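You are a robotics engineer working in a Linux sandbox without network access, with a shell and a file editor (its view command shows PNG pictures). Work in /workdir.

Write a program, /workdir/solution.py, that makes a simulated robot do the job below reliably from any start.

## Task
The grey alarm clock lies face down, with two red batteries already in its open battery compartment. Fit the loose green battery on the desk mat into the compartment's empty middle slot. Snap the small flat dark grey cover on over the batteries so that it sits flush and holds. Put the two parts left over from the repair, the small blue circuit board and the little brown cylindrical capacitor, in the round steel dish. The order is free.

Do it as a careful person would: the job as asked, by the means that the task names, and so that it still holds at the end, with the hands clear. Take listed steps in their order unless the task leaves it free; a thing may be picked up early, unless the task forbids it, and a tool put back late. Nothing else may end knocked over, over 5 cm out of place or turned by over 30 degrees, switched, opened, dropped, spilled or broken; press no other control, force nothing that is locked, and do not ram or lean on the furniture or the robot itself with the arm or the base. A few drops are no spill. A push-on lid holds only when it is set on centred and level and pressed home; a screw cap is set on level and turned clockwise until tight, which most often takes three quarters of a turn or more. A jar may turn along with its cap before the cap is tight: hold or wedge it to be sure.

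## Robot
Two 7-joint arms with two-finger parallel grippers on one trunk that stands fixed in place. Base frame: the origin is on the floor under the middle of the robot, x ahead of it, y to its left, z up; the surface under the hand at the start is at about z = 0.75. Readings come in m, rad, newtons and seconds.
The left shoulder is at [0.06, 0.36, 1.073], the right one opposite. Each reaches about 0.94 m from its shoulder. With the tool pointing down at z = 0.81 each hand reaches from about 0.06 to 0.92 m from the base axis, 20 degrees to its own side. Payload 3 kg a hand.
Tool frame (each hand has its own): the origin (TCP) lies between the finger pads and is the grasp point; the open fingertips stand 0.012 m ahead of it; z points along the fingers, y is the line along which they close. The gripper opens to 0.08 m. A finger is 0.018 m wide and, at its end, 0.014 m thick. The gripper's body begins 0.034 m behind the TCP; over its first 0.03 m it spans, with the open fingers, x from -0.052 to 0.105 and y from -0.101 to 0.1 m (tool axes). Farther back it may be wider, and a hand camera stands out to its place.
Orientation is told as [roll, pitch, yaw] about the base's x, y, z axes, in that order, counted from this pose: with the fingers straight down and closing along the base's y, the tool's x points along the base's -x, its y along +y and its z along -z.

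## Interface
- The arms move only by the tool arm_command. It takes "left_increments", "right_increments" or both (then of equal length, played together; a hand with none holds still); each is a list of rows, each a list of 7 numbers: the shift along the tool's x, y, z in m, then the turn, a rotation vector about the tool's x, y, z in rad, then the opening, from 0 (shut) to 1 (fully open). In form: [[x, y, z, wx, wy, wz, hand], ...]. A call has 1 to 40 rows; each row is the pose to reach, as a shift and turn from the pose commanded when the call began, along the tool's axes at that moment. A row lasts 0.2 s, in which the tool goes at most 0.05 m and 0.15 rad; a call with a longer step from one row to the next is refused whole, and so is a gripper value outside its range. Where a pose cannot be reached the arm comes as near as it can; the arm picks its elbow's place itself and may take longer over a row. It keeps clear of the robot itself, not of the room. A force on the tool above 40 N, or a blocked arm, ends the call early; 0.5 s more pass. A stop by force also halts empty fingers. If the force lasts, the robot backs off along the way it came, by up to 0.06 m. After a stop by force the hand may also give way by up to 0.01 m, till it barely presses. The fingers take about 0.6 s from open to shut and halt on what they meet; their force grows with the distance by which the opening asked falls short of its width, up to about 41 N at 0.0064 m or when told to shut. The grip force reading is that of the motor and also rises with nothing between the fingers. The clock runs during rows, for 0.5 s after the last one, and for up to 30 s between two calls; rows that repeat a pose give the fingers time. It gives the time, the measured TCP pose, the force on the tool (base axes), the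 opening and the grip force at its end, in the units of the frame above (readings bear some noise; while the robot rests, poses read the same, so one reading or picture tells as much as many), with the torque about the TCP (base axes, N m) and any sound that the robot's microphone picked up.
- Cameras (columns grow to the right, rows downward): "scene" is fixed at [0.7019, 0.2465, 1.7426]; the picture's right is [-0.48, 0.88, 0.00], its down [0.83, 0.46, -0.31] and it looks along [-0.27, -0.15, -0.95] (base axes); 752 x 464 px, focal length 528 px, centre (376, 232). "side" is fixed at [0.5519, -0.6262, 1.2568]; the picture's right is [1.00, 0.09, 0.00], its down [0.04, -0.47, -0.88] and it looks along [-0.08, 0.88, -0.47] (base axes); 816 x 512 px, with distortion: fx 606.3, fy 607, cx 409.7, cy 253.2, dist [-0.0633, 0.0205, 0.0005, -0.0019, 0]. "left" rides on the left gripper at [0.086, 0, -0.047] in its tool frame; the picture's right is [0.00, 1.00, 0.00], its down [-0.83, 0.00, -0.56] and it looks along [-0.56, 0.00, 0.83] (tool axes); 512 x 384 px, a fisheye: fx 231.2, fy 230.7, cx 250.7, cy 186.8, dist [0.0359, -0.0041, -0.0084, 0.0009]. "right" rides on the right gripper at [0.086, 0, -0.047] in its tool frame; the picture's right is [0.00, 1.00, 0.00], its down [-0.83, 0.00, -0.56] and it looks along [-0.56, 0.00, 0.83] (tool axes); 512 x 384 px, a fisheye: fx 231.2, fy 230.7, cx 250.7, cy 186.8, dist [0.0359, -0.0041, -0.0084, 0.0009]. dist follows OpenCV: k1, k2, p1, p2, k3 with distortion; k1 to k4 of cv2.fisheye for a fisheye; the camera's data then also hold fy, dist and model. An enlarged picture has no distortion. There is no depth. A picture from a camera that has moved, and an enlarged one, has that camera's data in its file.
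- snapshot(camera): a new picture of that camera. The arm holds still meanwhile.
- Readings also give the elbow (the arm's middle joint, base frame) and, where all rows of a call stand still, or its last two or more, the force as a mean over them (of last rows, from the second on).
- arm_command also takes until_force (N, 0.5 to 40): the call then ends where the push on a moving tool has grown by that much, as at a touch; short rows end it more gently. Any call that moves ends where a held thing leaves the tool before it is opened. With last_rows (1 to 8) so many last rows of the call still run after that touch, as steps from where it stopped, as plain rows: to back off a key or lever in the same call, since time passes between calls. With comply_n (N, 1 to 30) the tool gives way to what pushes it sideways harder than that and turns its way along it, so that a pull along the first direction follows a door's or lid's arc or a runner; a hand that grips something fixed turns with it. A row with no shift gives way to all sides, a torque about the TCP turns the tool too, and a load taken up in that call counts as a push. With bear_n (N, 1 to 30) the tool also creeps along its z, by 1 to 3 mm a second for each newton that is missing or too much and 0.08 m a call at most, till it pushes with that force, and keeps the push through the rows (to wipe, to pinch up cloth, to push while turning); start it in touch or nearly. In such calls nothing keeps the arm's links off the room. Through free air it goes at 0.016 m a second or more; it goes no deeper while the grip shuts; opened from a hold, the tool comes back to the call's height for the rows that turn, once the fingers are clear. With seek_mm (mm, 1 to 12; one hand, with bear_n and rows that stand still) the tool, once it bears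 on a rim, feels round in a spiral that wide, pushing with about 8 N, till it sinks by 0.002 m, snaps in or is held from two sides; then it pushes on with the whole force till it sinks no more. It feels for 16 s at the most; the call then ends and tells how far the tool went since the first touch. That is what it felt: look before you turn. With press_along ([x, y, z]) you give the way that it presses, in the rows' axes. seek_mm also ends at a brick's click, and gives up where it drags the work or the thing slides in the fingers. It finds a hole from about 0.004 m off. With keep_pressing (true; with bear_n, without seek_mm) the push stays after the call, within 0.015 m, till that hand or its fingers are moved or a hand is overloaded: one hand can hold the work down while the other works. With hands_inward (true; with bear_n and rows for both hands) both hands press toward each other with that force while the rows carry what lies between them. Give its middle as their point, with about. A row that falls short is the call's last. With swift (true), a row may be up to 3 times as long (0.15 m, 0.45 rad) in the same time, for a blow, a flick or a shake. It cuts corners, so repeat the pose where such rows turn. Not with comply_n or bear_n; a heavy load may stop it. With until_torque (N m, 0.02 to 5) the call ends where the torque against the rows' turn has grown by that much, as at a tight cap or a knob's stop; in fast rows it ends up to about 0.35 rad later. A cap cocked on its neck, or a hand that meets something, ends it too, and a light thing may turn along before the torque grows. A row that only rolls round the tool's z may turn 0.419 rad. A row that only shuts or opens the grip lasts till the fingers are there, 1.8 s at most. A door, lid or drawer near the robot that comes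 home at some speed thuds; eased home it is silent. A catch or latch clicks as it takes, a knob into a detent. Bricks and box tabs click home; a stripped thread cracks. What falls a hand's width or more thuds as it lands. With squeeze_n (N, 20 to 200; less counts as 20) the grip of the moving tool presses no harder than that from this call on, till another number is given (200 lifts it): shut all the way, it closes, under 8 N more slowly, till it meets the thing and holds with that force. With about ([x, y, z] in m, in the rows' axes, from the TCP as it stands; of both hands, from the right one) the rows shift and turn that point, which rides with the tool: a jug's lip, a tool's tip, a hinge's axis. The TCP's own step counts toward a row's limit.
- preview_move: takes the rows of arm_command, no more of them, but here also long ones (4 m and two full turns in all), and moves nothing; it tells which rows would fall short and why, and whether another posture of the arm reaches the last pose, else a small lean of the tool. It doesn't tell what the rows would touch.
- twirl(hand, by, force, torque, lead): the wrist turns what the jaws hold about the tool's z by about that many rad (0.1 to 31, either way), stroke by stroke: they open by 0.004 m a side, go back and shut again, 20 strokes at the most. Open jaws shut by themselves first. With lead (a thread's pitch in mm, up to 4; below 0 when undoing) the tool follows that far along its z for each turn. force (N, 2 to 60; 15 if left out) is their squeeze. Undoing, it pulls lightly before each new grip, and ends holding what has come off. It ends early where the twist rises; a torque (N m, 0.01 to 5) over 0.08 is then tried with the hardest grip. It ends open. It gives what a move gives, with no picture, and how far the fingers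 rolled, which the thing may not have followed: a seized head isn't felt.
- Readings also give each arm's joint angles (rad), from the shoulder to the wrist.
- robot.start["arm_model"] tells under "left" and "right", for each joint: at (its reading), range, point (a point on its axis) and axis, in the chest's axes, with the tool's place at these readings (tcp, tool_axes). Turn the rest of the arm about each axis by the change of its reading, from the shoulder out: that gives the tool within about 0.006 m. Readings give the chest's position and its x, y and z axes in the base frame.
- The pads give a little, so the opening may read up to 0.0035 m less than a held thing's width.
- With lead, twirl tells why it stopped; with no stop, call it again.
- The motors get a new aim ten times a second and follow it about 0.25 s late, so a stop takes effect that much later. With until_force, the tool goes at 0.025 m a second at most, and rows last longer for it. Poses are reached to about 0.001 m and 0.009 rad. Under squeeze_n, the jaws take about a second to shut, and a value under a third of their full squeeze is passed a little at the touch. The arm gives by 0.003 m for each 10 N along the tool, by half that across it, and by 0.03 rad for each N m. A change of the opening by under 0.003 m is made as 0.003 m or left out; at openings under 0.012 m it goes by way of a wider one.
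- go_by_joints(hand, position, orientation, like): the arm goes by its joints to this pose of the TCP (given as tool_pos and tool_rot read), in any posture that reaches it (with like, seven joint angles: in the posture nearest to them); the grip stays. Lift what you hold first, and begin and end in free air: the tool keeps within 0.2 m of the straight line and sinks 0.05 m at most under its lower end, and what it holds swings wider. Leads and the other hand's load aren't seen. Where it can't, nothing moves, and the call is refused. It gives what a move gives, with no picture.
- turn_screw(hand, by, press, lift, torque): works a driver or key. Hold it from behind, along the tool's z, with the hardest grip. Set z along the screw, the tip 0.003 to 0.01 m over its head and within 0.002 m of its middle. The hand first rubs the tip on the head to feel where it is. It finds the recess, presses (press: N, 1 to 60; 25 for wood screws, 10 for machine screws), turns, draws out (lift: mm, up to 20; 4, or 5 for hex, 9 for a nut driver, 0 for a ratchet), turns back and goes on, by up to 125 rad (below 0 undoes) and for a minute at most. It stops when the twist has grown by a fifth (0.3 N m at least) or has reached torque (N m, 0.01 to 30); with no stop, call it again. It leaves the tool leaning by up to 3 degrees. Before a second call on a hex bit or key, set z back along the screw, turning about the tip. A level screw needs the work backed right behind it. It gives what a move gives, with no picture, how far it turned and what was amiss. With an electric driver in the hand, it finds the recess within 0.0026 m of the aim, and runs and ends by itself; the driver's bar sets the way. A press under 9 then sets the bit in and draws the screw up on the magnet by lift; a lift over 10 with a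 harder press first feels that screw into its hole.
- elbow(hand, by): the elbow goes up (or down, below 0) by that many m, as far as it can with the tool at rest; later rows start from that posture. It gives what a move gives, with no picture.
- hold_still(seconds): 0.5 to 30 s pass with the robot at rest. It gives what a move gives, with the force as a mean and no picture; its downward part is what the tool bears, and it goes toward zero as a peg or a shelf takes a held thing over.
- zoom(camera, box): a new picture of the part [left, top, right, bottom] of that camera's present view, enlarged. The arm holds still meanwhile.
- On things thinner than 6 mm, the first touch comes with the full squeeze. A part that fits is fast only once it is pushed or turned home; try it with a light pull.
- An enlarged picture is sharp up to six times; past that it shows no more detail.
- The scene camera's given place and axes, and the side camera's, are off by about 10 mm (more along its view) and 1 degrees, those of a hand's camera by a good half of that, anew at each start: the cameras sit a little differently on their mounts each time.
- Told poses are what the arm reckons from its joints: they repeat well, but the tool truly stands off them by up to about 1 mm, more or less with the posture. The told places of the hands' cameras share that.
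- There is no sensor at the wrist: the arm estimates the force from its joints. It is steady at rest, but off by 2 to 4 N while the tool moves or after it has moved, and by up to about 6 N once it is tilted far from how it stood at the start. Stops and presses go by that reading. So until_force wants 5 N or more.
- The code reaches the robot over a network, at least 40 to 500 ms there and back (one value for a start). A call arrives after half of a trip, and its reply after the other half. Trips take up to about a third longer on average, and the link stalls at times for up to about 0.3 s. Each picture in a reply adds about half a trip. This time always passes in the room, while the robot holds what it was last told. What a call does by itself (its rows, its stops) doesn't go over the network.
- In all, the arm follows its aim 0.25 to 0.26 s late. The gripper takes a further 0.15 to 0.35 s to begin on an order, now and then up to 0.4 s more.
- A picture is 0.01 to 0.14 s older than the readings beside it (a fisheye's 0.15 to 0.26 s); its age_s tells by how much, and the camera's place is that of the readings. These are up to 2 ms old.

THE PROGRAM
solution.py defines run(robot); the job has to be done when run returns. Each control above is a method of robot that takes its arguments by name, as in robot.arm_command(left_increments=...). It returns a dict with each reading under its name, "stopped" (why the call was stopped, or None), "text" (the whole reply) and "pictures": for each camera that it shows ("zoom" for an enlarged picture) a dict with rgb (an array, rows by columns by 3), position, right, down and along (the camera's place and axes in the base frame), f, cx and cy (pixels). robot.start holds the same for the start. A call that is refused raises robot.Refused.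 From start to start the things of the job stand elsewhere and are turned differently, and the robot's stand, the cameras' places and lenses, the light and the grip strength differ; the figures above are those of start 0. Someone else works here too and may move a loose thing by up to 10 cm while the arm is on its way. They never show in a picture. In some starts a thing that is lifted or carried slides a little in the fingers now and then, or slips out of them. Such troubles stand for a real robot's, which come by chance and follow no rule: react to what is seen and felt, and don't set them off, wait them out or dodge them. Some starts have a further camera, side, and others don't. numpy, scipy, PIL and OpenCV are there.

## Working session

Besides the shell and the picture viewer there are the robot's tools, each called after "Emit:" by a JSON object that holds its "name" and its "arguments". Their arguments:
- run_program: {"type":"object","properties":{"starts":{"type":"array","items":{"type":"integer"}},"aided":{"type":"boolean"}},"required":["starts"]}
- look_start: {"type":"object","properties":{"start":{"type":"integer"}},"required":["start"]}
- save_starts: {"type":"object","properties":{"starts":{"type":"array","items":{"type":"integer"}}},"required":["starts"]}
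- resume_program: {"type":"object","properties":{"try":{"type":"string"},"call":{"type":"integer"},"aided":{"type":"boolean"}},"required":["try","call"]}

Start 0 reads:
t: 0.0
left_tool_pos: [0.5681, 0.4077, 1.0733]
left_tool_rot: [0.0, 0.0, 0.0]
left_ft_force: [0.0, 0.0, 0.0]
left_ft_torque: [0.0, 0.0, 0.0]
left_width: 0.0799
left_gripper_force: 0.1
left_joint angles: [-0.124, -0.112, 0.03, 2.192, 0.003, 1.059, -0.098]
left_elbow: [0.1071, 0.3631, 1.3961]
right_tool_pos: [0.4801, -0.07, 1.0225]
right_tool_rot: [0.0, 0.0, 0.0]
right_ft_force: [0.0, 0.0, 0.0]
right_ft_torque: [0.0, 0.0, 0.0]
right_width: 0.0799
right_gripper_force: 0.1
right_joint angles: [0.529, -0.054, 0.075, 2.264, 0.005, 0.93, 0.602]
right_elbow: [0.113, -0.3221, 1.393]
chest position: [0.0001, -0.0002, 1.0729]
chest axes: [[1.0, -0.0002, 0.0], [0.0002, 1.0, 0.0], [0.0, 0.0, 1.0]]
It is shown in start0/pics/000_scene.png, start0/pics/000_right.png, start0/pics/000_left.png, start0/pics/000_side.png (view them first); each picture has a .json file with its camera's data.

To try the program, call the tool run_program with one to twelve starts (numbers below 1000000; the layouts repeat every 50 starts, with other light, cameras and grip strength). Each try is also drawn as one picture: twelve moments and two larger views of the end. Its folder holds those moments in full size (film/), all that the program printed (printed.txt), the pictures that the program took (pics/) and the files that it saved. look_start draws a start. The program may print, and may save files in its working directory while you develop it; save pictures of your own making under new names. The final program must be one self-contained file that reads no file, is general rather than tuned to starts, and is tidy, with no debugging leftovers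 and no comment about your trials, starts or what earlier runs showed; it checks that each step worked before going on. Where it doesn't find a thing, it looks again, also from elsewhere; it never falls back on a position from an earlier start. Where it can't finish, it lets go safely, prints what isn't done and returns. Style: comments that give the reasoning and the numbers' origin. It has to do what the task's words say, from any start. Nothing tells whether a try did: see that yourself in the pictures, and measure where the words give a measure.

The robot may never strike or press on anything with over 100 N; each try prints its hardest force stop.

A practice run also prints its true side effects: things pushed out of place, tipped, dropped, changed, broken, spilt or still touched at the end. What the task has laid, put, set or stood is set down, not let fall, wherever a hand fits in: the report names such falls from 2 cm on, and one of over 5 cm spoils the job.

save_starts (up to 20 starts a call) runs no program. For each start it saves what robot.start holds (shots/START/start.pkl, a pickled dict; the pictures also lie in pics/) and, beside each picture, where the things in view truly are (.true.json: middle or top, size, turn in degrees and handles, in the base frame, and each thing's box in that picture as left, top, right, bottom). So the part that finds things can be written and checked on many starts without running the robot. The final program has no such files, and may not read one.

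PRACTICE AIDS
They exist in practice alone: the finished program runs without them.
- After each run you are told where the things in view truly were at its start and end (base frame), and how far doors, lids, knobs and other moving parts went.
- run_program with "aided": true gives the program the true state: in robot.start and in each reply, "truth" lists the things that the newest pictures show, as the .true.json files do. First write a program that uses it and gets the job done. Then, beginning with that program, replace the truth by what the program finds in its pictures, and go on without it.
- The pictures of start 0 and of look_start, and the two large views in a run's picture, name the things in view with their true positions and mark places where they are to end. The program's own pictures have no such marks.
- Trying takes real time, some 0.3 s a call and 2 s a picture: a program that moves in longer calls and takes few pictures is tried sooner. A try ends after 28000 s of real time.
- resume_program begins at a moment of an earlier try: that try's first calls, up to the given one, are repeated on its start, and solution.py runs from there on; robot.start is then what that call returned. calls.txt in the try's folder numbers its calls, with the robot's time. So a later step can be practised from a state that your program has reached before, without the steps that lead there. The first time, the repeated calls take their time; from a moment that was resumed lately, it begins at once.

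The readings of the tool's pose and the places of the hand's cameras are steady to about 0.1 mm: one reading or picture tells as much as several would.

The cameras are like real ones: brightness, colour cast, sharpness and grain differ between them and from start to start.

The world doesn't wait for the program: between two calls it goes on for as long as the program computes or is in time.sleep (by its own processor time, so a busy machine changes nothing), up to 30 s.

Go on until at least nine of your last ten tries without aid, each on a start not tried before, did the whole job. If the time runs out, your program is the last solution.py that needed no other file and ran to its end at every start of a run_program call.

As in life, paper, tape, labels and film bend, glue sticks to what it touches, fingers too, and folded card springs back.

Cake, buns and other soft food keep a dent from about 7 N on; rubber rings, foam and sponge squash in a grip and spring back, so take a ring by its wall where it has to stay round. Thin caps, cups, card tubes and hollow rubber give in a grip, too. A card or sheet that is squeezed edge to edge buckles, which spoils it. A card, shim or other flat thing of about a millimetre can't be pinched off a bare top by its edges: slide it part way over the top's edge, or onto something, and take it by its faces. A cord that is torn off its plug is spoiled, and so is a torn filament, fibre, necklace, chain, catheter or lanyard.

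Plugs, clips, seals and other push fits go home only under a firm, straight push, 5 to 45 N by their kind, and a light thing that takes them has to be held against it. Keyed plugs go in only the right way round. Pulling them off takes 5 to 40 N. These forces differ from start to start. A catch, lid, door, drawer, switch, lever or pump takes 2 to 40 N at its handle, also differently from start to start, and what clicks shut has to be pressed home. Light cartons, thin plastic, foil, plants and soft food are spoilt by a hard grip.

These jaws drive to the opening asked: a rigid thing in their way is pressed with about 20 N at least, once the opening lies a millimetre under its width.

```bash
cd /workdir; ls -laR . | head -50; cat start0/pics/*.json; python3 -c "import sys, numpy, scipy, cv2, PIL; print(sys.version, numpy.__version__, scipy.__version__, cv2.__version__, PIL.__version__)"; nproc; free -g
```

```text
.:
total 16
drwxr-xr-x  4 agent agent 4096 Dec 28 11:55 .
drwxr-xr-x 22 root  root  4096 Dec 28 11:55 ..
drwxr-xr-x  2 agent agent 4096 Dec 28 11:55 pics
drwxr-xr-x  3 agent agent 4096 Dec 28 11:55 start0

./pics:
total 8
drwxr-xr-x 2 agent agent 4096 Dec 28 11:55 .
drwxr-xr-x 4 agent agent 4096 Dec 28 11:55 ..

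./start0:
total 12
drwxr-xr-x 3 agent agent 4096 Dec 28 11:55 .
drwxr-xr-x 4 agent agent 4096 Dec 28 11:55 ..
drwxr-xr-x 2 agent agent 4096 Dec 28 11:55 pics

./start0/pics:
total 1768
drwxr-xr-x 2 agent agent   4096 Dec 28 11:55 .
drwxr-xr-x 3 agent agent   4096 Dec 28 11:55 ..
-rw-r--r-- 1 agent agent    273 Jan  1  1970 000_left.json
-rw-r--r-- 1 agent agent 303678 Jan  1  1970 000_left.png
-rw-r--r-- 1 agent agent    273 Jan  1  1970 000_right.json
-rw-r--r-- 1 agent agent 314415 Jan  1  1970 000_right.png
-rw-r--r-- 1 agent agent    195 Jan  1  1970 000_scene.json
-rw-r--r-- 1 agent agent 527508 Jan  1  1970 000_scene.png
-rw-r--r-- 1 agent agent    275 Jan  1  1970 000_side.json
-rw-r--r-- 1 agent agent 634868 Jan  1  1970 000_side.png
{"position": [0.482, 0.4077, 1.1209], "right": [0.0032, 1.0, -0.0005], "down": [0.8275, -0.0024, 0.5615], "along": [0.5615, -0.0022, -0.8275], "f": 231.2, "cx": 250.7, "cy": 186.8, "fy": 230.7, "dist": [0.0359, -0.0041, -0.0084, 0.0009], "model": "fisheye", "age_s": 0.193}{"position": [0.3946, -0.0693, 1.0711], "right": [0.0033, 1.0, -0.0013], "down": [0.8272, -0.002, 0.5619], "along": [0.5619, -0.003, -0.8272], "f": 231.2, "cx": 250.7, "cy": 186.8, "fy": 230.7, "dist": [0.0359, -0.0041, -0.0084, 0.0009], "model": "fisheye", "age_s": 0.204}{"position": [0.7019, 0.2465, 1.7426], "right": [-0.4821, 0.8761, 0.0], "down": [0.8323, 0.458, -0.3122], "along": [-0.2736, -0.1505, -0.95], "f": 528.5, "cx": 376.0, "cy": 232.0, "age_s": 0.014}{"position": [0.5519, -0.6262, 1.2568], "right": [0.9958, 0.0912, 0.0], "down": [0.0429, -0.4691, -0.8821], "along": [-0.0804, 0.8784, -0.471], "f": 606.3, "cx": 409.7, "cy": 253.2, "fy": 607.0, "dist": [-0.0633, 0.0205, 0.0005, -0.0019, 0], "model": "radial", "age_s": 0.02}3.13.15 (main, Aug  5 2026, 12:25:43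) [GCC 15.3.0] 2.3.5 1.16.1 4.12.0 12.3.0
2
               total        used        free      shared  buff/cache   available
Mem:               3           0           3           0           0           3
Swap:              0           0           0
```

View /workdir/start0/pics/000_scene.png

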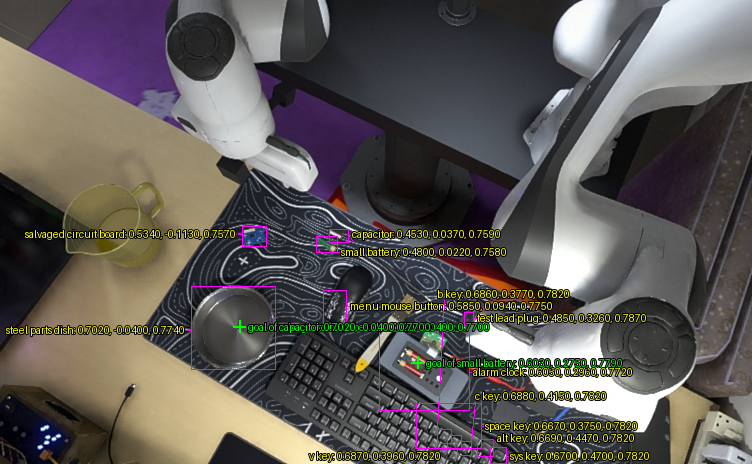

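View /workdir/start0/pics/000_right.png

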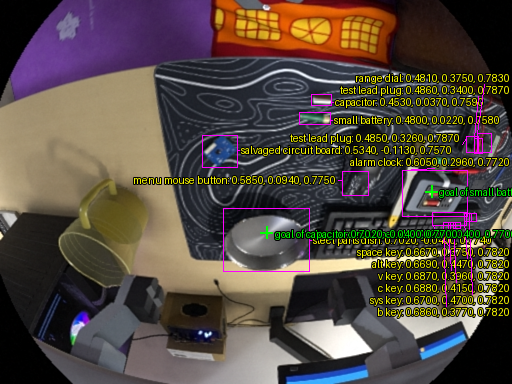

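View /workdir/start0/pics/000_left.png

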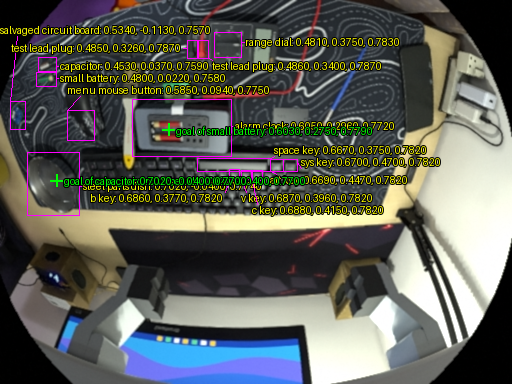

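View /workdir/start0/pics/000_side.png

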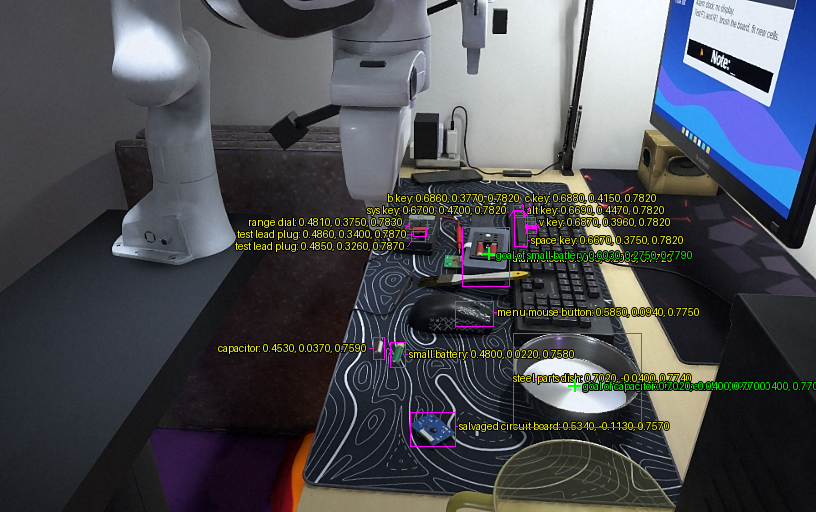

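Emit:
{"name": "save_starts", "arguments": {"starts": [0,1,2,3,4,5,6,7,8,9,10,11,12,13,14,15,16,17,18,19]}}

```text
shots/0: start.pkl, pics/000_scene.true.json, pics/000_right.true.json, pics/000_left.true.json, pics/000_side.true.json
shots/1: start.pkl, pics/000_scene.true.json, pics/000_right.true.json, pics/000_left.true.json, pics/000_side.true.json
shots/2: start.pkl, pics/000_scene.true.json, pics/000_right.true.json, pics/000_left.true.json, pics/000_side.true.json
shots/3: start.pkl, pics/000_scene.true.json, pics/000_right.true.json, pics/000_left.true.json, pics/000_side.true.json
shots/4: start.pkl, pics/000_scene.true.json, pics/000_right.true.json, pics/000_left.true.json, pics/000_side.true.json
shots/5: start.pkl, pics/000_scene.true.json, pics/000_right.true.json, pics/000_left.true.json, pics/000_side.true.json
shots/6: start.pkl, pics/000_scene.true.json, pics/000_right.true.json, pics/000_left.true.json, pics/000_side.true.json
shots/7: start.pkl, pics/000_scene.true.json, pics/000_right.true.json, pics/000_left.true.json, pics/000_side.true.json
shots/8: start.pkl, pics/000_scene.true.json, pics/000_right.true.json, pics/000_left.true.json, pics/000_side.true.json
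shots/9: start.pkl, pics/000_scene.true.json, pics/000_right.true.json, pics/000_left.true.json, pics/000_side.true.json
shots/10: start.pkl, pics/000_scene.true.json, pics/000_right.true.json, pics/000_left.true.json, pics/000_side.true.json
shots/11: start.pkl, pics/000_scene.true.json, pics/000_right.true.json, pics/000_left.true.json, pics/000_side.true.json
shots/12: start.pkl, pics/000_scene.true.json, pics/000_right.true.json, pics/000_left.true.json, pics/000_side.true.json
shots/13: start.pkl, pics/000_scene.true.json, pics/000_right.true.json, pics/000_left.true.json, pics/000_side.true.json
shots/14: start.pkl, pics/000_scene.true.json, pics/000_right.true.json, pics/000_left.true.json, pics/000_side.true.json
shots/15: start.pkl, pics/000_scene.true.json, pics/000_right.true.json, pics/000_left.true.json, pics/000_side.true.json
shots/16: start.pkl, pics/000_scene.true.json, pics/000_right.true.json, pics/000_left.true.json, pics/000_side.true.json
shots/17: start.pkl, pics/000_scene.true.json, pics/000_right.true.json, pics/000_left.true.json, pics/000_side.true.json
shots/18: start.pkl, pics/000_scene.true.json, pics/000_right.true.json, pics/000_left.true.json, pics/000_side.true.json
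shots/19: start.pkl, pics/000_scene.true.json, pics/000_right.true.json, pics/000_left.true.json, pics/000_side.true.json
```

```bash
cd /workdir; ls shots/0 shots/0/pics; cat shots/0/pics/000_scene.true.json; echo; cat shots/0/pics/000_left.true.json; echo; python3 -c "
import pickle
d=pickle.load(open('shots/0/start.pkl','rb'))
for k,v in d.items():
    if k=='pictures':
        for c,p in v.items(): print(c,{a:(b if a!='rgb' else b.shape) for a,b in p.items()})
    else: print(k,v)
"
```

```text
shots/0:
pics
start.pkl

shots/0/pics:
000_left.json
000_left.png
000_left.true.json
000_right.json
000_right.png
000_right.true.json
000_scene.json
000_scene.png
000_scene.true.json
000_side.json
000_side.png
000_side.true.json
{"time_s": 0.0, "things": [{"name": "small battery", "centre": [0.48, 0.022, 0.758], "size": [0.044, 0.01, 0.01], "yaw": 84.0, "tilt": 0, "foot_top_z": [0.753, 0.763], "box": [316, 236, 337, 252]}, {"name": "centre clock battery slot", "top": [0.603, 0.275, 0.779], "size": [0.047, 0.012], "yaw": -95.0}, {"name": "alarm clock", "centre": [0.605, 0.296, 0.772], "size": [0.15, 0.07, 0.039], "yaw": -95.0, "tilt": 0, "foot_top_z": [0.753, 0.792], "box": [379, 331, 469, 410]}, {"name": "salvaged circuit board", "centre": [0.534, -0.113, 0.757], "size": [0.042, 0.032, 0.008], "yaw": 132.0, "tilt": 0, "foot_top_z": [0.753, 0.761], "box": [242, 226, 266, 246]}, {"name": "steel parts dish", "centre": [0.702, -0.04, 0.774], "size": [0.15, 0.146, 0.042], "yaw": -86.0, "tilt": 0, "foot_top_z": [0.753, 0.795], "box": [191, 286, 275, 369]}, {"name": "capacitor", "centre": [0.453, 0.037, 0.759], "size": [0.043, 0.012, 0.012], "yaw": -89.0, "tilt": 0, "foot_top_z": [0.753, 0.765], "box": [329, 229, 348, 242]}, {"name": "test lead plug", "centre": [0.486, 0.34, 0.787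], "size": [0.021, 0.009, 0.015], "yaw": -5.0, "tilt": 0, "foot_top_z": [0.78, 0.795]}, {"name": "range dial", "centre": [0.481, 0.375, 0.783], "handles": [[0.481, 0.375, 0.786]], "moves": "turns", "axis": [0.0, 0.0, -1.0], "pivot": [0.481, 0.375, 0.779], "now": 135.0, "shut_open": [0.0, 270.0]}, {"name": "test lead plug", "centre": [0.485, 0.326, 0.787], "size": [0.021, 0.009, 0.015], "yaw": -5.0, "tilt": 0, "foot_top_z": [0.78, 0.795], "box": [464, 312, 473, 324]}, {"name": "space key", "centre": [0.667, 0.375, 0.782], "moves": "slides", "axis": [0.0, 0.0, -1.0], "now": -0.0, "shut_open": [0.0, 0.004], "box": [416, 403, 481, 448]}, {"name": "alt key", "centre": [0.669, 0.447, 0.782], "moves": "slides", "axis": [0.0, 0.0, -1.0], "now": -0.0, "shut_open": [0.0, 0.004], "box": [477, 439, 493, 456]}, {"name": "v key", "centre": [0.687, 0.396, 0.782], "moves": "slides", "axis": [0.0, 0.0, -1.0], "now": -0.0, "shut_open": [0.0, 0.004], "box": [447, 435, 461, 449]}, {"name": "c key", "centre": [0.688, 0.415, 0.782], "moves": "slides", "axis": [0.0, 0.0, -1.0], "now": -0.0, "shut_open": [0.0, 0.004], "box": [457, 441, 471, 455]}, {"name": "sys key", "centre": [0.67, 0.47, 0.782], "moves": "slides", "axis": [0.0, 0.0, -1.0], "now": -0.0, "shut_open": [0.0, 0.004], "box": [490, 447, 506, 463]}, {"name": "menu mouse button", "centre": [0.585, 0.094, 0.775], "moves": "slides", "axis": [0.0, 0.0, -1.0], "now": -0.0, "shut_open": [0.0, 0.001], "box": [323, 290, 346, 323]}, {"name": "b key", "centre": [0.686, 0.377, 0.782], "moves": "slides", "axis": [0.0, 0.0, -1.0], "now": -0.0, "shut_open": [0.0, 0.004], "box": [437, 429, 451, 443]}]}
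{"time_s": 0.0, "things": [{"name": "small battery", "centre": [0.48, 0.022, 0.758], "size": [0.044, 0.01, 0.01], "yaw": 84.0, "tilt": 0, "foot_top_z": [0.753, 0.763], "box": [36, 72, 56, 86]}, {"name": "centre clock battery slot", "top": [0.603, 0.275, 0.779], "size": [0.047, 0.012], "yaw": -95.0}, {"name": "alarm clock", "centre": [0.605, 0.296, 0.772], "size": [0.15, 0.07, 0.039], "yaw": -95.0, "tilt": 0, "foot_top_z": [0.753, 0.792], "box": [132, 99, 231, 156]}, {"name": "salvaged circuit board", "centre": [0.534, -0.113, 0.757], "size": [0.042, 0.032, 0.008], "yaw": 132.0, "tilt": 0, "foot_top_z": [0.753, 0.761], "box": [10, 101, 25, 129]}, {"name": "steel parts dish", "centre": [0.702, -0.04, 0.774], "size": [0.15, 0.146, 0.042], "yaw": -86.0, "tilt": 0, "foot_top_z": [0.753, 0.795], "box": [27, 152, 79, 215]}, {"name": "capacitor", "centre": [0.453, 0.037, 0.759], "size": [0.043, 0.012, 0.012], "yaw": -89.0, "tilt": 0, "foot_top_z": [0.753, 0.765], "box": [38, 57, 56, 71]}, {"name": "test lead plug", "centre": [0.486, 0.34, 0.787], "size": [0.021, 0.009, 0.015], "yaw": -5.0, "tilt": 0, "foot_top_z": [0.78, 0.795], "box": [198, 40, 208, 58]}, {"name": "range dial", "centre": [0.481, 0.375, 0.783], "handles": [[0.481, 0.375, 0.786]], "moves": "turns", "axis": [0.0, 0.0, -1.0], "pivot": [0.481, 0.375, 0.779], "now": 135.0, "shut_open": [0.0, 270.0], "box": [214, 32, 241, 57]}, {"name": "test lead plug", "centre": [0.485, 0.326, 0.787], "size": [0.021, 0.009, 0.015], "yaw": -5.0, "tilt": 0, "foot_top_z": [0.78, 0.795], "box": [187, 40, 197, 58]}, {"name": "space key", "centre": [0.667, 0.375, 0.782], "moves": "slides", "axis": [0.0, 0.0, -1.0], "now": -0.0, "shut_open": [0.0, 0.004], "box": [197, 158, 270, 171]}, {"name": "alt key", "centre": [0.669, 0.447, 0.782], "moves":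 "slides", "axis": [0.0, 0.0, -1.0], "now": -0.0, "shut_open": [0.0, 0.004], "box": [270, 159, 283, 171]}, {"name": "v key", "centre": [0.687, 0.396, 0.782], "moves": "slides", "axis": [0.0, 0.0, -1.0], "now": -0.0, "shut_open": [0.0, 0.004], "box": [241, 170, 251, 179]}, {"name": "c key", "centre": [0.688, 0.415, 0.782], "moves": "slides", "axis": [0.0, 0.0, -1.0], "now": -0.0, "shut_open": [0.0, 0.004], "box": [252, 170, 262, 180]}, {"name": "sys key", "centre": [0.67, 0.47, 0.782], "moves": "slides", "axis": [0.0, 0.0, -1.0], "now": -0.0, "shut_open": [0.0, 0.004], "box": [283, 159, 297, 171]}, {"name": "menu mouse button", "centre": [0.585, 0.094, 0.775], "moves": "slides", "axis": [0.0, 0.0, -1.0], "now": -0.0, "shut_open": [0.0, 0.001], "box": [67, 110, 94, 140]}, {"name": "b key", "centre": [0.686, 0.377, 0.782], "moves": "slides", "axis": [0.0, 0.0, -1.0], "now": -0.0, "shut_open": [0.0, 0.004], "box": [229, 169, 239, 179]}]}
stopped None
text t: 0.0
left_tool_pos: [0.5681, 0.4077, 1.0733]
left_tool_rot: [0.0, 0.0, 0.0]
left_ft_force: [0.0, 0.0, 0.0]
left_ft_torque: [0.0, 0.0, 0.0]
left_width: 0.0799
left_gripper_force: 0.1
left_joint angles: [-0.124, -0.112, 0.03, 2.192, 0.003, 1.059, -0.098]
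left_elbow: [0.1071, 0.3631, 1.3961]
right_tool_pos: [0.4801, -0.07, 1.0225]
right_tool_rot: [0.0, 0.0, 0.0]
right_ft_force: [0.0, 0.0, 0.0]
right_ft_torque: [0.0, 0.0, 0.0]
right_width: 0.0799
right_gripper_force: 0.1
right_joint angles: [0.529, -0.054, 0.075, 2.264, 0.005, 0.93, 0.602]
right_elbow: [0.113, -0.3221, 1.393]
chest position: [0.0001, -0.0002, 1.0729]
chest axes: [[1.0, -0.0002, 0.0], [0.0002, 1.0, 0.0], [0.0, 0.0, 1.0]]
t 0.0
left_tool_pos [0.5681, 0.4077, 1.0733]
left_tool_rot [0.0, 0.0, 0.0]
left_ft_force [0.0, 0.0, 0.0]
left_ft_torque [0.0, 0.0, 0.0]
left_width 0.0799
left_gripper_force 0.1
left_joint angles [-0.124, -0.112, 0.03, 2.192, 0.003, 1.059, -0.098]
left_elbow [0.1071, 0.3631, 1.3961]
right_tool_pos [0.4801, -0.07, 1.0225]
right_tool_rot [0.0, 0.0, 0.0]
right_ft_force [0.0, 0.0, 0.0]
right_ft_torque [0.0, 0.0, 0.0]
right_width 0.0799
right_gripper_force 0.1
right_joint angles [0.529, -0.054, 0.075, 2.264, 0.005, 0.93, 0.602]
right_elbow [0.113, -0.3221, 1.393]
chest position [0.0001, -0.0002, 1.0729]
chest axes [[1.0, -0.0002, 0.0], [0.0002, 1.0, 0.0], [0.0, 0.0, 1.0]]
scene {'position': array([0.7019, 0.2465, 1.7426]), 'right': array([-0.4821,  0.8761,  0.    ]), 'down': array([ 0.8323,  0.458 , -0.3122]), 'along': array([-0.2736, -0.1505, -0.95  ]), 'f': 528.5, 'cx': 376.0, 'cy': 232.0, 'age_s': 0.014, 'rgb': (464, 752, 3)}
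right {'position': array([ 0.3946, -0.0693,  1.0711]), 'right': array([ 0.0033,  1.    , -0.0013]), 'down': array([ 0.8272, -0.002 ,  0.5619]), 'along': array([ 0.5619, -0.003 , -0.8272]), 'f': 231.2, 'cx': 250.7, 'cy': 186.8, 'fy': 230.7, 'dist': array([ 0.0359, -0.0041, -0.0084,  0.0009]), 'model': 'fisheye', 'age_s': 0.204, 'rgb': (384, 512, 3)}
left {'position': array([0.482 , 0.4077, 1.1209]), 'right': array([ 3.2e-03,  1.0e+00, -5.0e-04]), 'down': array([ 0.8275, -0.0024,  0.5615]), 'along': array([ 0.5615, -0.0022, -0.8275]), 'f': 231.2, 'cx': 250.7, 'cy': 186.8, 'fy': 230.7, 'dist': array([ 0.0359, -0.0041, -0.0084,  0.0009]), 'model': 'fisheye', 'age_s': 0.193, 'rgb': (384, 512, 3)}
side {'position': array([ 0.5519, -0.6262,  1.2568]), 'right': array([0.9958, 0.0912, 0.    ]), 'down': array([ 0.0429, -0.4691, -0.8821]), 'along': array([-0.0804,  0.8784, -0.471 ]), 'f': 606.3, 'cx': 409.7, 'cy': 253.2, 'fy': 607.0, 'dist': array([-0.0633,  0.0205,  0.0005, -0.0019,  0.    ]), 'model': 'radial', 'age_s': 0.02, 'rgb': (512, 816, 3)}
arm_model {'left': {'at': [-0.12357, -0.111, 0.02897, 2.19283, 0.00349, 1.05994, -0.09704], 'range': [[-2.86234, 2.86234], [-1.72788, 1.72788], [-2.86234, 2.86234], [0.10472, 3.03687], [-2.86234, 2.86234], [-0.57596, 3.12414], [-3.64774, 2.07694]], 'point': [[0.06, 0.36, 0.0], [0.06, 0.36, 0.0], [0.0253, 0.3557, 0.3141], [0.1069, 0.3634, 0.3232], [0.4805, 0.3993, 0.2073], [0.4805, 0.3993, 0.2073], [0.568, 0.4078, 0.1003]], 'axis': [[0.0, 0.0, -1.0], [-0.1233, 0.9924, 0.0], [0.1099, 0.0137, -0.9939], [-0.0947, 0.9955, 0.0032], [-0.8681, -0.0841, 0.4892], [-0.0964, 0.9953, 0.0001], [0.0004, -0.0001, 1.0]], 'slides': [False, False, False, False, False, False, False], 'tcp': [0.568, 0.4078, 0.0003], 'tool_axes': [[-1.0, 0.0004, 0.0004], [0.0004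, 1.0, 0.0001], [-0.0004, 0.0001, -1.0]]}, 'right': {'at': [0.52918, -0.05358, 0.07487, 2.26422, 0.00454, 0.93078, 0.60161], 'range': [[-2.86234, 2.86234], [-1.72788, 1.72788], [-2.86234, 2.86234], [0.10472, 3.03687], [-2.86234, 2.86234], [-0.57596, 3.12414], [-3.64774, 2.07694]], 'point': [[0.06, -0.36, 0.0], [0.06, -0.36, 0.0], [0.0454, -0.3686, 0.3155], [0.1132, -0.3218, 0.32], [0.4076, -0.1194, 0.1568], [0.4076, -0.1194, 0.1568], [0.4802, -0.0697, 0.0498]], 'axis': [[0.0, 0.0, 1.0], [-0.5048, 0.8633, 0.0], [-0.0463, -0.0271, 0.9986], [-0.5678, 0.8232, -0.004], [0.6616, 0.4535, -0.5972], [-0.5656, 0.8247, -0.0004], [0.0002, -0.0003, -1.0]], 'slides': [False, False, False, False, False, False, False], 'tcp': [0.4803, -0.0697, -0.0502], 'tool_axes': [[-1.0, 0.0005, -0.0002], [0.0005, 1.0, -0.0003], [0.0002, -0.0003, -1.0]]}}
```

Emit:
{"name": "save_starts", "arguments": {"starts": [20,21,22,23,24,25,26,27,28,29,30,31,32,33,34,35,36,37,38,39]}}

```text
shots/20: start.pkl, pics/000_scene.true.json, pics/000_right.true.json, pics/000_left.true.json, pics/000_side.true.json
shots/21: start.pkl, pics/000_scene.true.json, pics/000_right.true.json, pics/000_left.true.json, pics/000_side.true.json
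shots/22: start.pkl, pics/000_scene.true.json, pics/000_right.true.json, pics/000_left.true.json, pics/000_side.true.json
shots/23: start.pkl, pics/000_scene.true.json, pics/000_right.true.json, pics/000_left.true.json, pics/000_side.true.json
shots/24: start.pkl, pics/000_scene.true.json, pics/000_right.true.json, pics/000_left.true.json, pics/000_side.true.json
shots/25: start.pkl, pics/000_scene.true.json, pics/000_right.true.json, pics/000_left.true.json, pics/000_side.true.json
shots/26: start.pkl, pics/000_scene.true.json, pics/000_right.true.json, pics/000_left.true.json, pics/000_side.true.json
shots/27: start.pkl, pics/000_scene.true.json, pics/000_right.true.json, pics/000_left.true.json, pics/000_side.true.json
shots/28: start.pkl, pics/000_scene.true.json, pics/000_right.true.json, pics/000_left.true.json, pics/000_side.true.json
shots/29: start.pkl, pics/000_scene.true.json, pics/000_right.true.json, pics/000_left.true.json, pics/000_side.true.json
shots/30: start.pkl, pics/000_scene.true.json, pics/000_right.true.json, pics/000_left.true.json, pics/000_side.true.json
shots/31: start.pkl, pics/000_scene.true.json, pics/000_right.true.json, pics/000_left.true.json, pics/000_side.true.json
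shots/32: start.pkl, pics/000_scene.true.json, pics/000_right.true.json, pics/000_left.true.json, pics/000_side.true.json
shots/33: start.pkl, pics/000_scene.true.json, pics/000_right.true.json, pics/000_left.true.json, pics/000_side.true.json
shots/34: start.pkl, pics/000_scene.true.json, pics/000_right.true.json, pics/000_left.true.json, pics/000_side.true.json
shots/35: start.pkl, pics/000_scene.true.json, pics/000_right.true.json, pics/000_left.true.json, pics/000_side.true.json
shots/36: start.pkl, pics/000_scene.true.json, pics/000_right.true.json, pics/000_left.true.json, pics/000_side.true.json
shots/37: start.pkl, pics/000_scene.true.json, pics/000_right.true.json, pics/000_left.true.json, pics/000_side.true.json
shots/38: start.pkl, pics/000_scene.true.json, pics/000_right.true.json, pics/000_left.true.json, pics/000_side.true.json
shots/39: start.pkl, pics/000_scene.true.json, pics/000_right.true.json, pics/000_left.true.json, pics/000_side.true.json
```

Emit:
{"name": "save_starts", "arguments": {"starts": [40,41,42,43,44,45,46,47,48,49]}}

```text
shots/40: start.pkl, pics/000_scene.true.json, pics/000_right.true.json, pics/000_left.true.json, pics/000_side.true.json
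shots/41: start.pkl, pics/000_scene.true.json, pics/000_right.true.json, pics/000_left.true.json, pics/000_side.true.json
shots/42: start.pkl, pics/000_scene.true.json, pics/000_right.true.json, pics/000_left.true.json, pics/000_side.true.json
shots/43: start.pkl, pics/000_scene.true.json, pics/000_right.true.json, pics/000_left.true.json, pics/000_side.true.json
shots/44: start.pkl, pics/000_scene.true.json, pics/000_right.true.json, pics/000_left.true.json, pics/000_side.true.json
shots/45: start.pkl, pics/000_scene.true.json, pics/000_right.true.json, pics/000_left.true.json, pics/000_side.true.json
shots/46: start.pkl, pics/000_scene.true.json, pics/000_right.true.json, pics/000_left.true.json, pics/000_side.true.json
shots/47: start.pkl, pics/000_scene.true.json, pics/000_right.true.json, pics/000_left.true.json, pics/000_side.true.json
shots/48: start.pkl, pics/000_scene.true.json, pics/000_right.true.json, pics/000_left.true.json, pics/000_side.true.json
shots/49: start.pkl, pics/000_scene.true.json, pics/000_right.true.json, pics/000_left.true.json, pics/000_side.true.json
```

```bash
cd /workdir; mkdir -p dev tmp; cat > dev/summ.py <<'E'
import json,glob,pickle,os
for s in range(50):
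    if not os.path.exists(f'shots/{s}'): continue
    T={}
    for f in glob.glob(f'shots/{s}/pics/*.true.json'):
        for t in json.load(open(f))['things']:
            T[t['name']]=t
    d=pickle.load(open(f'shots/{s}/start.pkl','rb'))
    def g(n):
        if n not in T: return 'NONE'
        t=T[n]; c=t.get('centre',t.get('top'))
        return f"{c[0]:.3f},{c[1]:.3f},{c[2]:.3f} y{t['yaw']:.0f}"
    print(s,'side' in d['pictures'],'| bat',g('small battery'),'| clk',g('alarm clock'),'| pcb',g('salvaged circuit board'),'| cap',g('capacitor'),'| dish',g('steel parts dish'), [n for n in T if 'cover' in n or 'door' in n or 'lid' in n])
E
python3 dev/summ.py; cat shots/*/pics/*.true.json | grep -o '"name": "[^"]*"' | sort | uniq -c | sort -rn
```

```text
0 True | bat 0.480,0.022,0.758 y84 | clk 0.605,0.296,0.772 y-95 | pcb 0.534,-0.113,0.757 y132 | cap 0.453,0.037,0.759 y-89 | dish 0.702,-0.040,0.774 y-86 []
1 True | bat 0.416,-0.053,0.758 y10 | clk 0.555,0.196,0.772 y-95 | pcb 0.387,-0.199,0.757 y105 | cap 0.425,-0.139,0.759 y40 | dish 0.620,-0.168,0.774 y6 []
2 True | bat 0.664,0.224,0.785 y-92 | clk 0.655,0.246,0.772 y-95 | pcb 0.591,-0.190,0.757 y-101 | cap 0.621,-0.091,0.759 y53 | dish 0.730,-0.100,0.774 y-90 []
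3 True | bat 0.664,0.225,0.785 y-92 | clk 0.655,0.246,0.772 y-95 | pcb 0.528,-0.115,0.757 y130 | cap 0.620,-0.067,0.759 y-56 | dish 0.730,-0.100,0.774 y-90 []
4 True | bat 0.614,0.174,0.785 y-92 | clk 0.605,0.196,0.772 y-95 | pcb 0.454,-0.192,0.757 y-88 | cap 0.523,-0.086,0.759 y78 | dish 0.663,-0.145,0.774 y96 []
5 True | bat 0.614,0.174,0.785 y-92 | clk 0.605,0.196,0.772 y-95 | pcb 0.434,-0.247,0.757 y-160 | cap 0.564,-0.062,0.759 y-77 | dish 0.682,-0.206,0.774 y-171 []
6 True | bat 0.664,0.175,0.785 y-92 | clk 0.655,0.196,0.772 y-95 | pcb 0.616,-0.200,0.757 y-165 | cap 0.553,-0.087,0.759 y94 | dish 0.730,-0.150,0.774 y-90 []
7 True | bat 0.564,0.274,0.785 y-92 | clk 0.555,0.296,0.772 y-95 | pcb 0.512,-0.112,0.757 y-1 | cap 0.424,0.060,0.759 y-180 | dish 0.633,-0.030,0.774 y0 []
8 True | bat 0.664,0.275,0.785 y-92 | clk 0.655,0.296,0.772 y-95 | pcb 0.487,-0.153,0.757 y28 | cap 0.554,0.026,0.759 y-72 | dish 0.714,-0.128,0.774 y-8 []
9 True | bat 0.564,0.224,0.785 y-92 | clk 0.555,0.246,0.772 y-95 | pcb 0.376,-0.131,0.757 y157 | cap 0.529,-0.051,0.759 y-81 | dish 0.630,-0.100,0.774 y-90 []
10 True | bat 0.614,0.224,0.785 y-92 | clk 0.605,0.246,0.772 y-95 | pcb 0.543,-0.205,0.757 y37 | cap 0.547,-0.004,0.759 y168 | dish 0.688,-0.129,0.774 y70 []
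11 True | bat 0.614,0.224,0.785 y-92 | clk 0.605,0.246,0.772 y-95 | pcb 0.466,-0.184,0.757 y135 | cap 0.479,-0.076,0.759 y-57 | dish 0.680,-0.100,0.774 y-90 []
12 True | bat 0.369,-0.109,0.758 y93 | clk 0.555,0.296,0.772 y-95 | pcb 0.429,-0.077,0.757 y-36 | cap 0.488,-0.011,0.759 y-108 | dish 0.619,-0.054,0.774 y-71 []
13 True | bat 0.614,0.275,0.785 y-92 | clk 0.605,0.296,0.772 y-95 | pcb 0.512,-0.065,0.757 y-108 | cap 0.436,0.001,0.759 y-100 | dish 0.636,-0.028,0.774 y-93 []
14 True | bat 0.614,0.224,0.785 y-92 | clk 0.605,0.246,0.772 y-95 | pcb 0.551,-0.203,0.757 y-165 | cap 0.437,-0.081,0.759 y82 | dish 0.680,-0.100,0.774 y-90 []
15 True | bat 0.564,0.224,0.785 y-92 | clk 0.555,0.246,0.772 y-95 | pcb 0.421,-0.116,0.757 y-133 | cap 0.442,-0.036,0.759 y-76 | dish 0.630,-0.100,0.774 y-90 []
16 True | bat 0.614,0.224,0.785 y-92 | clk 0.605,0.246,0.772 y-95 | pcb 0.474,-0.174,0.757 y134 | cap 0.532,-0.061,0.759 y-114 | dish 0.672,-0.119,0.774 y52 []
17 True | bat 0.440,-0.141,0.758 y-106 | clk 0.555,0.246,0.772 y-95 | pcb 0.508,-0.169,0.757 y-120 | cap 0.513,-0.020,0.759 y64 | dish 0.630,-0.100,0.774 y-90 []
18 True | bat 0.664,0.225,0.785 y-92 | clk 0.655,0.246,0.772 y-95 | pcb 0.608,-0.130,0.757 y110 | cap 0.647,0.000,0.759 y-11 | dish 0.730,-0.100,0.774 y-90 []
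19 True | bat 0.614,0.225,0.785 y-92 | clk 0.605,0.246,0.772 y-95 | pcb 0.552,-0.188,0.757 y29 | cap 0.544,-0.010,0.759 y114 | dish 0.680,-0.100,0.774 y-90 []
20 True | bat 0.614,0.175,0.785 y-92 | clk 0.605,0.196,0.772 y-95 | pcb 0.570,-0.224,0.757 y-177 | cap 0.553,-0.065,0.759 y-151 | dish 0.706,-0.163,0.774 y-8 []
21 True | bat 0.664,0.274,0.785 y-92 | clk 0.655,0.296,0.772 y-95 | pcb 0.485,-0.155,0.757 y107 | cap 0.522,0.019,0.759 y179 | dish 0.735,-0.060,0.774 y151 []
22 True | bat 0.614,0.274,0.785 y-92 | clk 0.605,0.296,0.772 y-95 | pcb 0.488,-0.156,0.757 y-81 | cap 0.540,-0.017,0.759 y123 | dish 0.680,-0.050,0.774 y-90 []
23 True | bat 0.664,0.274,0.785 y-92 | clk 0.655,0.296,0.772 y-95 | pcb 0.603,-0.070,0.757 y127 | cap 0.601,0.006,0.759 y80 | dish 0.730,-0.050,0.774 y-90 []
24 True | bat 0.614,0.224,0.785 y-92 | clk 0.605,0.246,0.772 y-95 | pcb 0.479,-0.158,0.757 y95 | cap 0.569,-0.070,0.759 y167 | dish 0.705,-0.114,0.774 y5 []
25 True | bat 0.614,0.224,0.785 y-92 | clk 0.605,0.246,0.772 y-95 | pcb 0.550,-0.143,0.757 y70 | cap 0.516,-0.082,0.759 y123 | dish 0.680,-0.100,0.774 y-90 []
26 True | bat 0.614,0.224,0.785 y-92 | clk 0.605,0.246,0.772 y-95 | pcb 0.448,-0.159,0.757 y-143 | cap 0.531,-0.001,0.759 y-163 | dish 0.611,-0.124,0.774 y15 []
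27 True | bat 0.564,0.224,0.785 y-92 | clk 0.555,0.246,0.772 y-95 | pcb 0.379,-0.118,0.757 y84 | cap 0.411,-0.053,0.759 y-49 | dish 0.630,-0.100,0.774 y-90 []
28 True | bat 0.591,0.277,0.785 y-92 | clk 0.605,0.296,0.772 y-95 | pcb 0.426,-0.108,0.757 y-31 | cap 0.565,0.035,0.759 y-90 | dish 0.664,-0.033,0.774 y-89 []
29 True | bat 0.614,0.224,0.785 y-92 | clk 0.605,0.246,0.772 y-95 | pcb 0.491,-0.163,0.757 y-24 | cap 0.501,-0.028,0.759 y-107 | dish 0.641,-0.126,0.774 y-12 []
30 True | bat 0.614,0.224,0.785 y-92 | clk 0.605,0.246,0.772 y-95 | pcb 0.489,-0.152,0.757 y-166 | cap 0.561,-0.021,0.759 y-112 | dish 0.680,-0.100,0.774 y-90 []
31 True | bat 0.614,0.174,0.785 y-92 | clk 0.605,0.196,0.772 y-95 | pcb 0.564,-0.241,0.757 y123 | cap 0.483,-0.132,0.759 y103 | dish 0.711,-0.182,0.774 y89 []
32 True | bat 0.614,0.224,0.785 y-92 | clk 0.605,0.246,0.772 y-95 | pcb 0.536,-0.202,0.757 y-141 | cap 0.572,-0.076,0.759 y-135 | dish 0.691,-0.098,0.774 y-92 []
33 True | bat 0.614,0.274,0.785 y-92 | clk 0.605,0.296,0.772 y-95 | pcb 0.480,-0.144,0.757 y98 | cap 0.519,-0.007,0.759 y177 | dish 0.682,-0.096,0.774 y-132 []
34 True | bat 0.614,0.174,0.785 y-92 | clk 0.605,0.196,0.772 y-95 | pcb 0.540,-0.205,0.757 y-131 | cap 0.525,-0.057,0.759 y61 | dish 0.680,-0.150,0.774 y-90 []
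35 True | bat 0.664,0.175,0.785 y-92 | clk 0.655,0.196,0.772 y-95 | pcb 0.581,-0.254,0.757 y-104 | cap 0.560,-0.071,0.759 y-13 | dish 0.716,-0.161,0.774 y-76 []
36 True | bat 0.614,0.175,0.785 y-92 | clk 0.605,0.196,0.772 y-95 | pcb 0.550,-0.230,0.757 y-55 | cap 0.562,-0.147,0.759 y143 | dish 0.695,-0.173,0.774 y-20 []
37 True | bat 0.614,0.225,0.785 y-92 | clk 0.605,0.246,0.772 y-95 | pcb 0.441,-0.157,0.757 y92 | cap 0.526,-0.050,0.759 y-79 | dish 0.668,-0.142,0.774 y-113 []
38 True | bat 0.664,0.275,0.785 y-92 | clk 0.655,0.296,0.772 y-95 | pcb 0.551,-0.141,0.757 y-152 | cap 0.567,-0.009,0.759 y110 | dish 0.681,-0.048,0.774 y-177 []
39 True | bat 0.664,0.224,0.785 y-92 | clk 0.655,0.246,0.772 y-95 | pcb 0.602,-0.186,0.757 y18 | cap 0.522,-0.021,0.759 y-133 | dish 0.738,-0.128,0.774 y-83 []
40 True | bat 0.664,0.274,0.785 y-92 | clk 0.655,0.296,0.772 y-95 | pcb 0.544,-0.149,0.757 y120 | cap 0.616,0.036,0.759 y-180 | dish 0.737,-0.096,0.774 y128 []
41 True | bat 0.564,0.275,0.785 y-92 | clk 0.555,0.296,0.772 y-95 | pcb 0.428,-0.125,0.757 y111 | cap 0.435,-0.026,0.759 y-86 | dish 0.603,-0.064,0.774 y-43 []
42 True | bat 0.452,-0.055,0.758 y-174 | clk 0.605,0.196,0.772 y-95 | pcb 0.554,-0.233,0.757 y-78 | cap 0.578,-0.166,0.759 y78 | dish 0.714,-0.184,0.774 y-88 []
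43 True | bat 0.614,0.224,0.785 y-92 | clk 0.605,0.246,0.772 y-95 | pcb 0.439,-0.138,0.757 y73 | cap 0.525,-0.053,0.759 y162 | dish 0.671,-0.105,0.774 y56 []
44 True | bat 0.614,0.224,0.785 y-92 | clk 0.605,0.246,0.772 y-95 | pcb 0.547,-0.156,0.757 y-96 | cap 0.540,-0.099,0.759 y-29 | dish 0.679,-0.124,0.774 y117 []
45 True | bat 0.614,0.224,0.785 y-92 | clk 0.605,0.246,0.772 y-95 | pcb 0.420,-0.162,0.757 y156 | cap 0.422,-0.073,0.759 y-78 | dish 0.673,-0.138,0.774 y-45 []
46 True | bat 0.564,0.224,0.785 y-92 | clk 0.555,0.246,0.772 y-95 | pcb 0.385,-0.199,0.757 y5 | cap 0.464,-0.030,0.759 y-69 | dish 0.628,-0.087,0.774 y80 []
47 True | bat 0.577,-0.070,0.758 y-75 | clk 0.655,0.246,0.772 y-95 | pcb 0.485,-0.144,0.757 y103 | cap 0.474,-0.066,0.759 y-54 | dish 0.730,-0.128,0.774 y153 []
48 True | bat 0.564,0.174,0.785 y-92 | clk 0.555,0.196,0.772 y-95 | pcb 0.419,-0.257,0.757 y6 | cap 0.404,-0.059,0.759 y39 | dish 0.623,-0.179,0.774 y95 []
49 True | bat 0.614,0.274,0.785 y-92 | clk 0.605,0.296,0.772 y-95 | pcb 0.483,-0.120,0.757 y-6 | cap 0.483,-0.053,0.759 y-70 | dish 0.691,-0.083,0.774 y20 []
    544 "name": "small battery"
    352 "name": "test lead plug"
    200 "name": "steel parts dish"
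    200 "name": "salvaged circuit board"
    200 "name": "centre clock battery slot"
    200 "name": "capacitor"
    200 "name": "alarm clock"
    176 "name": "ribbon cable"
    176 "name": "range dial"
    132 "name": "multimeter"
    124 "name": "test probe"
    120 "name": "clock circuit board"
     64 "name": "space key"
     60 "name": "plastic jug"
     40 "name": "second alt key"
     36 "name": "menu mouse button"
     36 "name": "flat brush"
     32 "name": "fn key"
     24 "name": "keypad enter key"
     24 "name": "computer power button"
     20 "name": "monitor power button"
     20 "name": "m key"
     16 "name": "scroll wheel"
     16 "name": "n key"
     16 "name": "computer mouse"
     12 "name": "v key"
     12 "name": "keypad plus key"
     12 "name": "keypad minus key"
     12 "name": "comma key"
     12 "name": "c key"
     12 "name": "b key"
     12 "name": "alt key"
      8 "name": "sys key"
      8 "name": "period key"
      8 "name": "main mouse button"
      8 "name": "keypad three key"
      8 "name": "keypad six key"
      8 "name": "keypad period key"
      8 "name": "centre battery spring"
      4 "name": "z key"
      4 "name": "x key"
      4 "name": "ribbon end tab"
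      4 "name": "monitor"
      4 "name": "menu key"
      4 "name": "k key"
      4 "name": "f key"
      4 "name": "d key"
```

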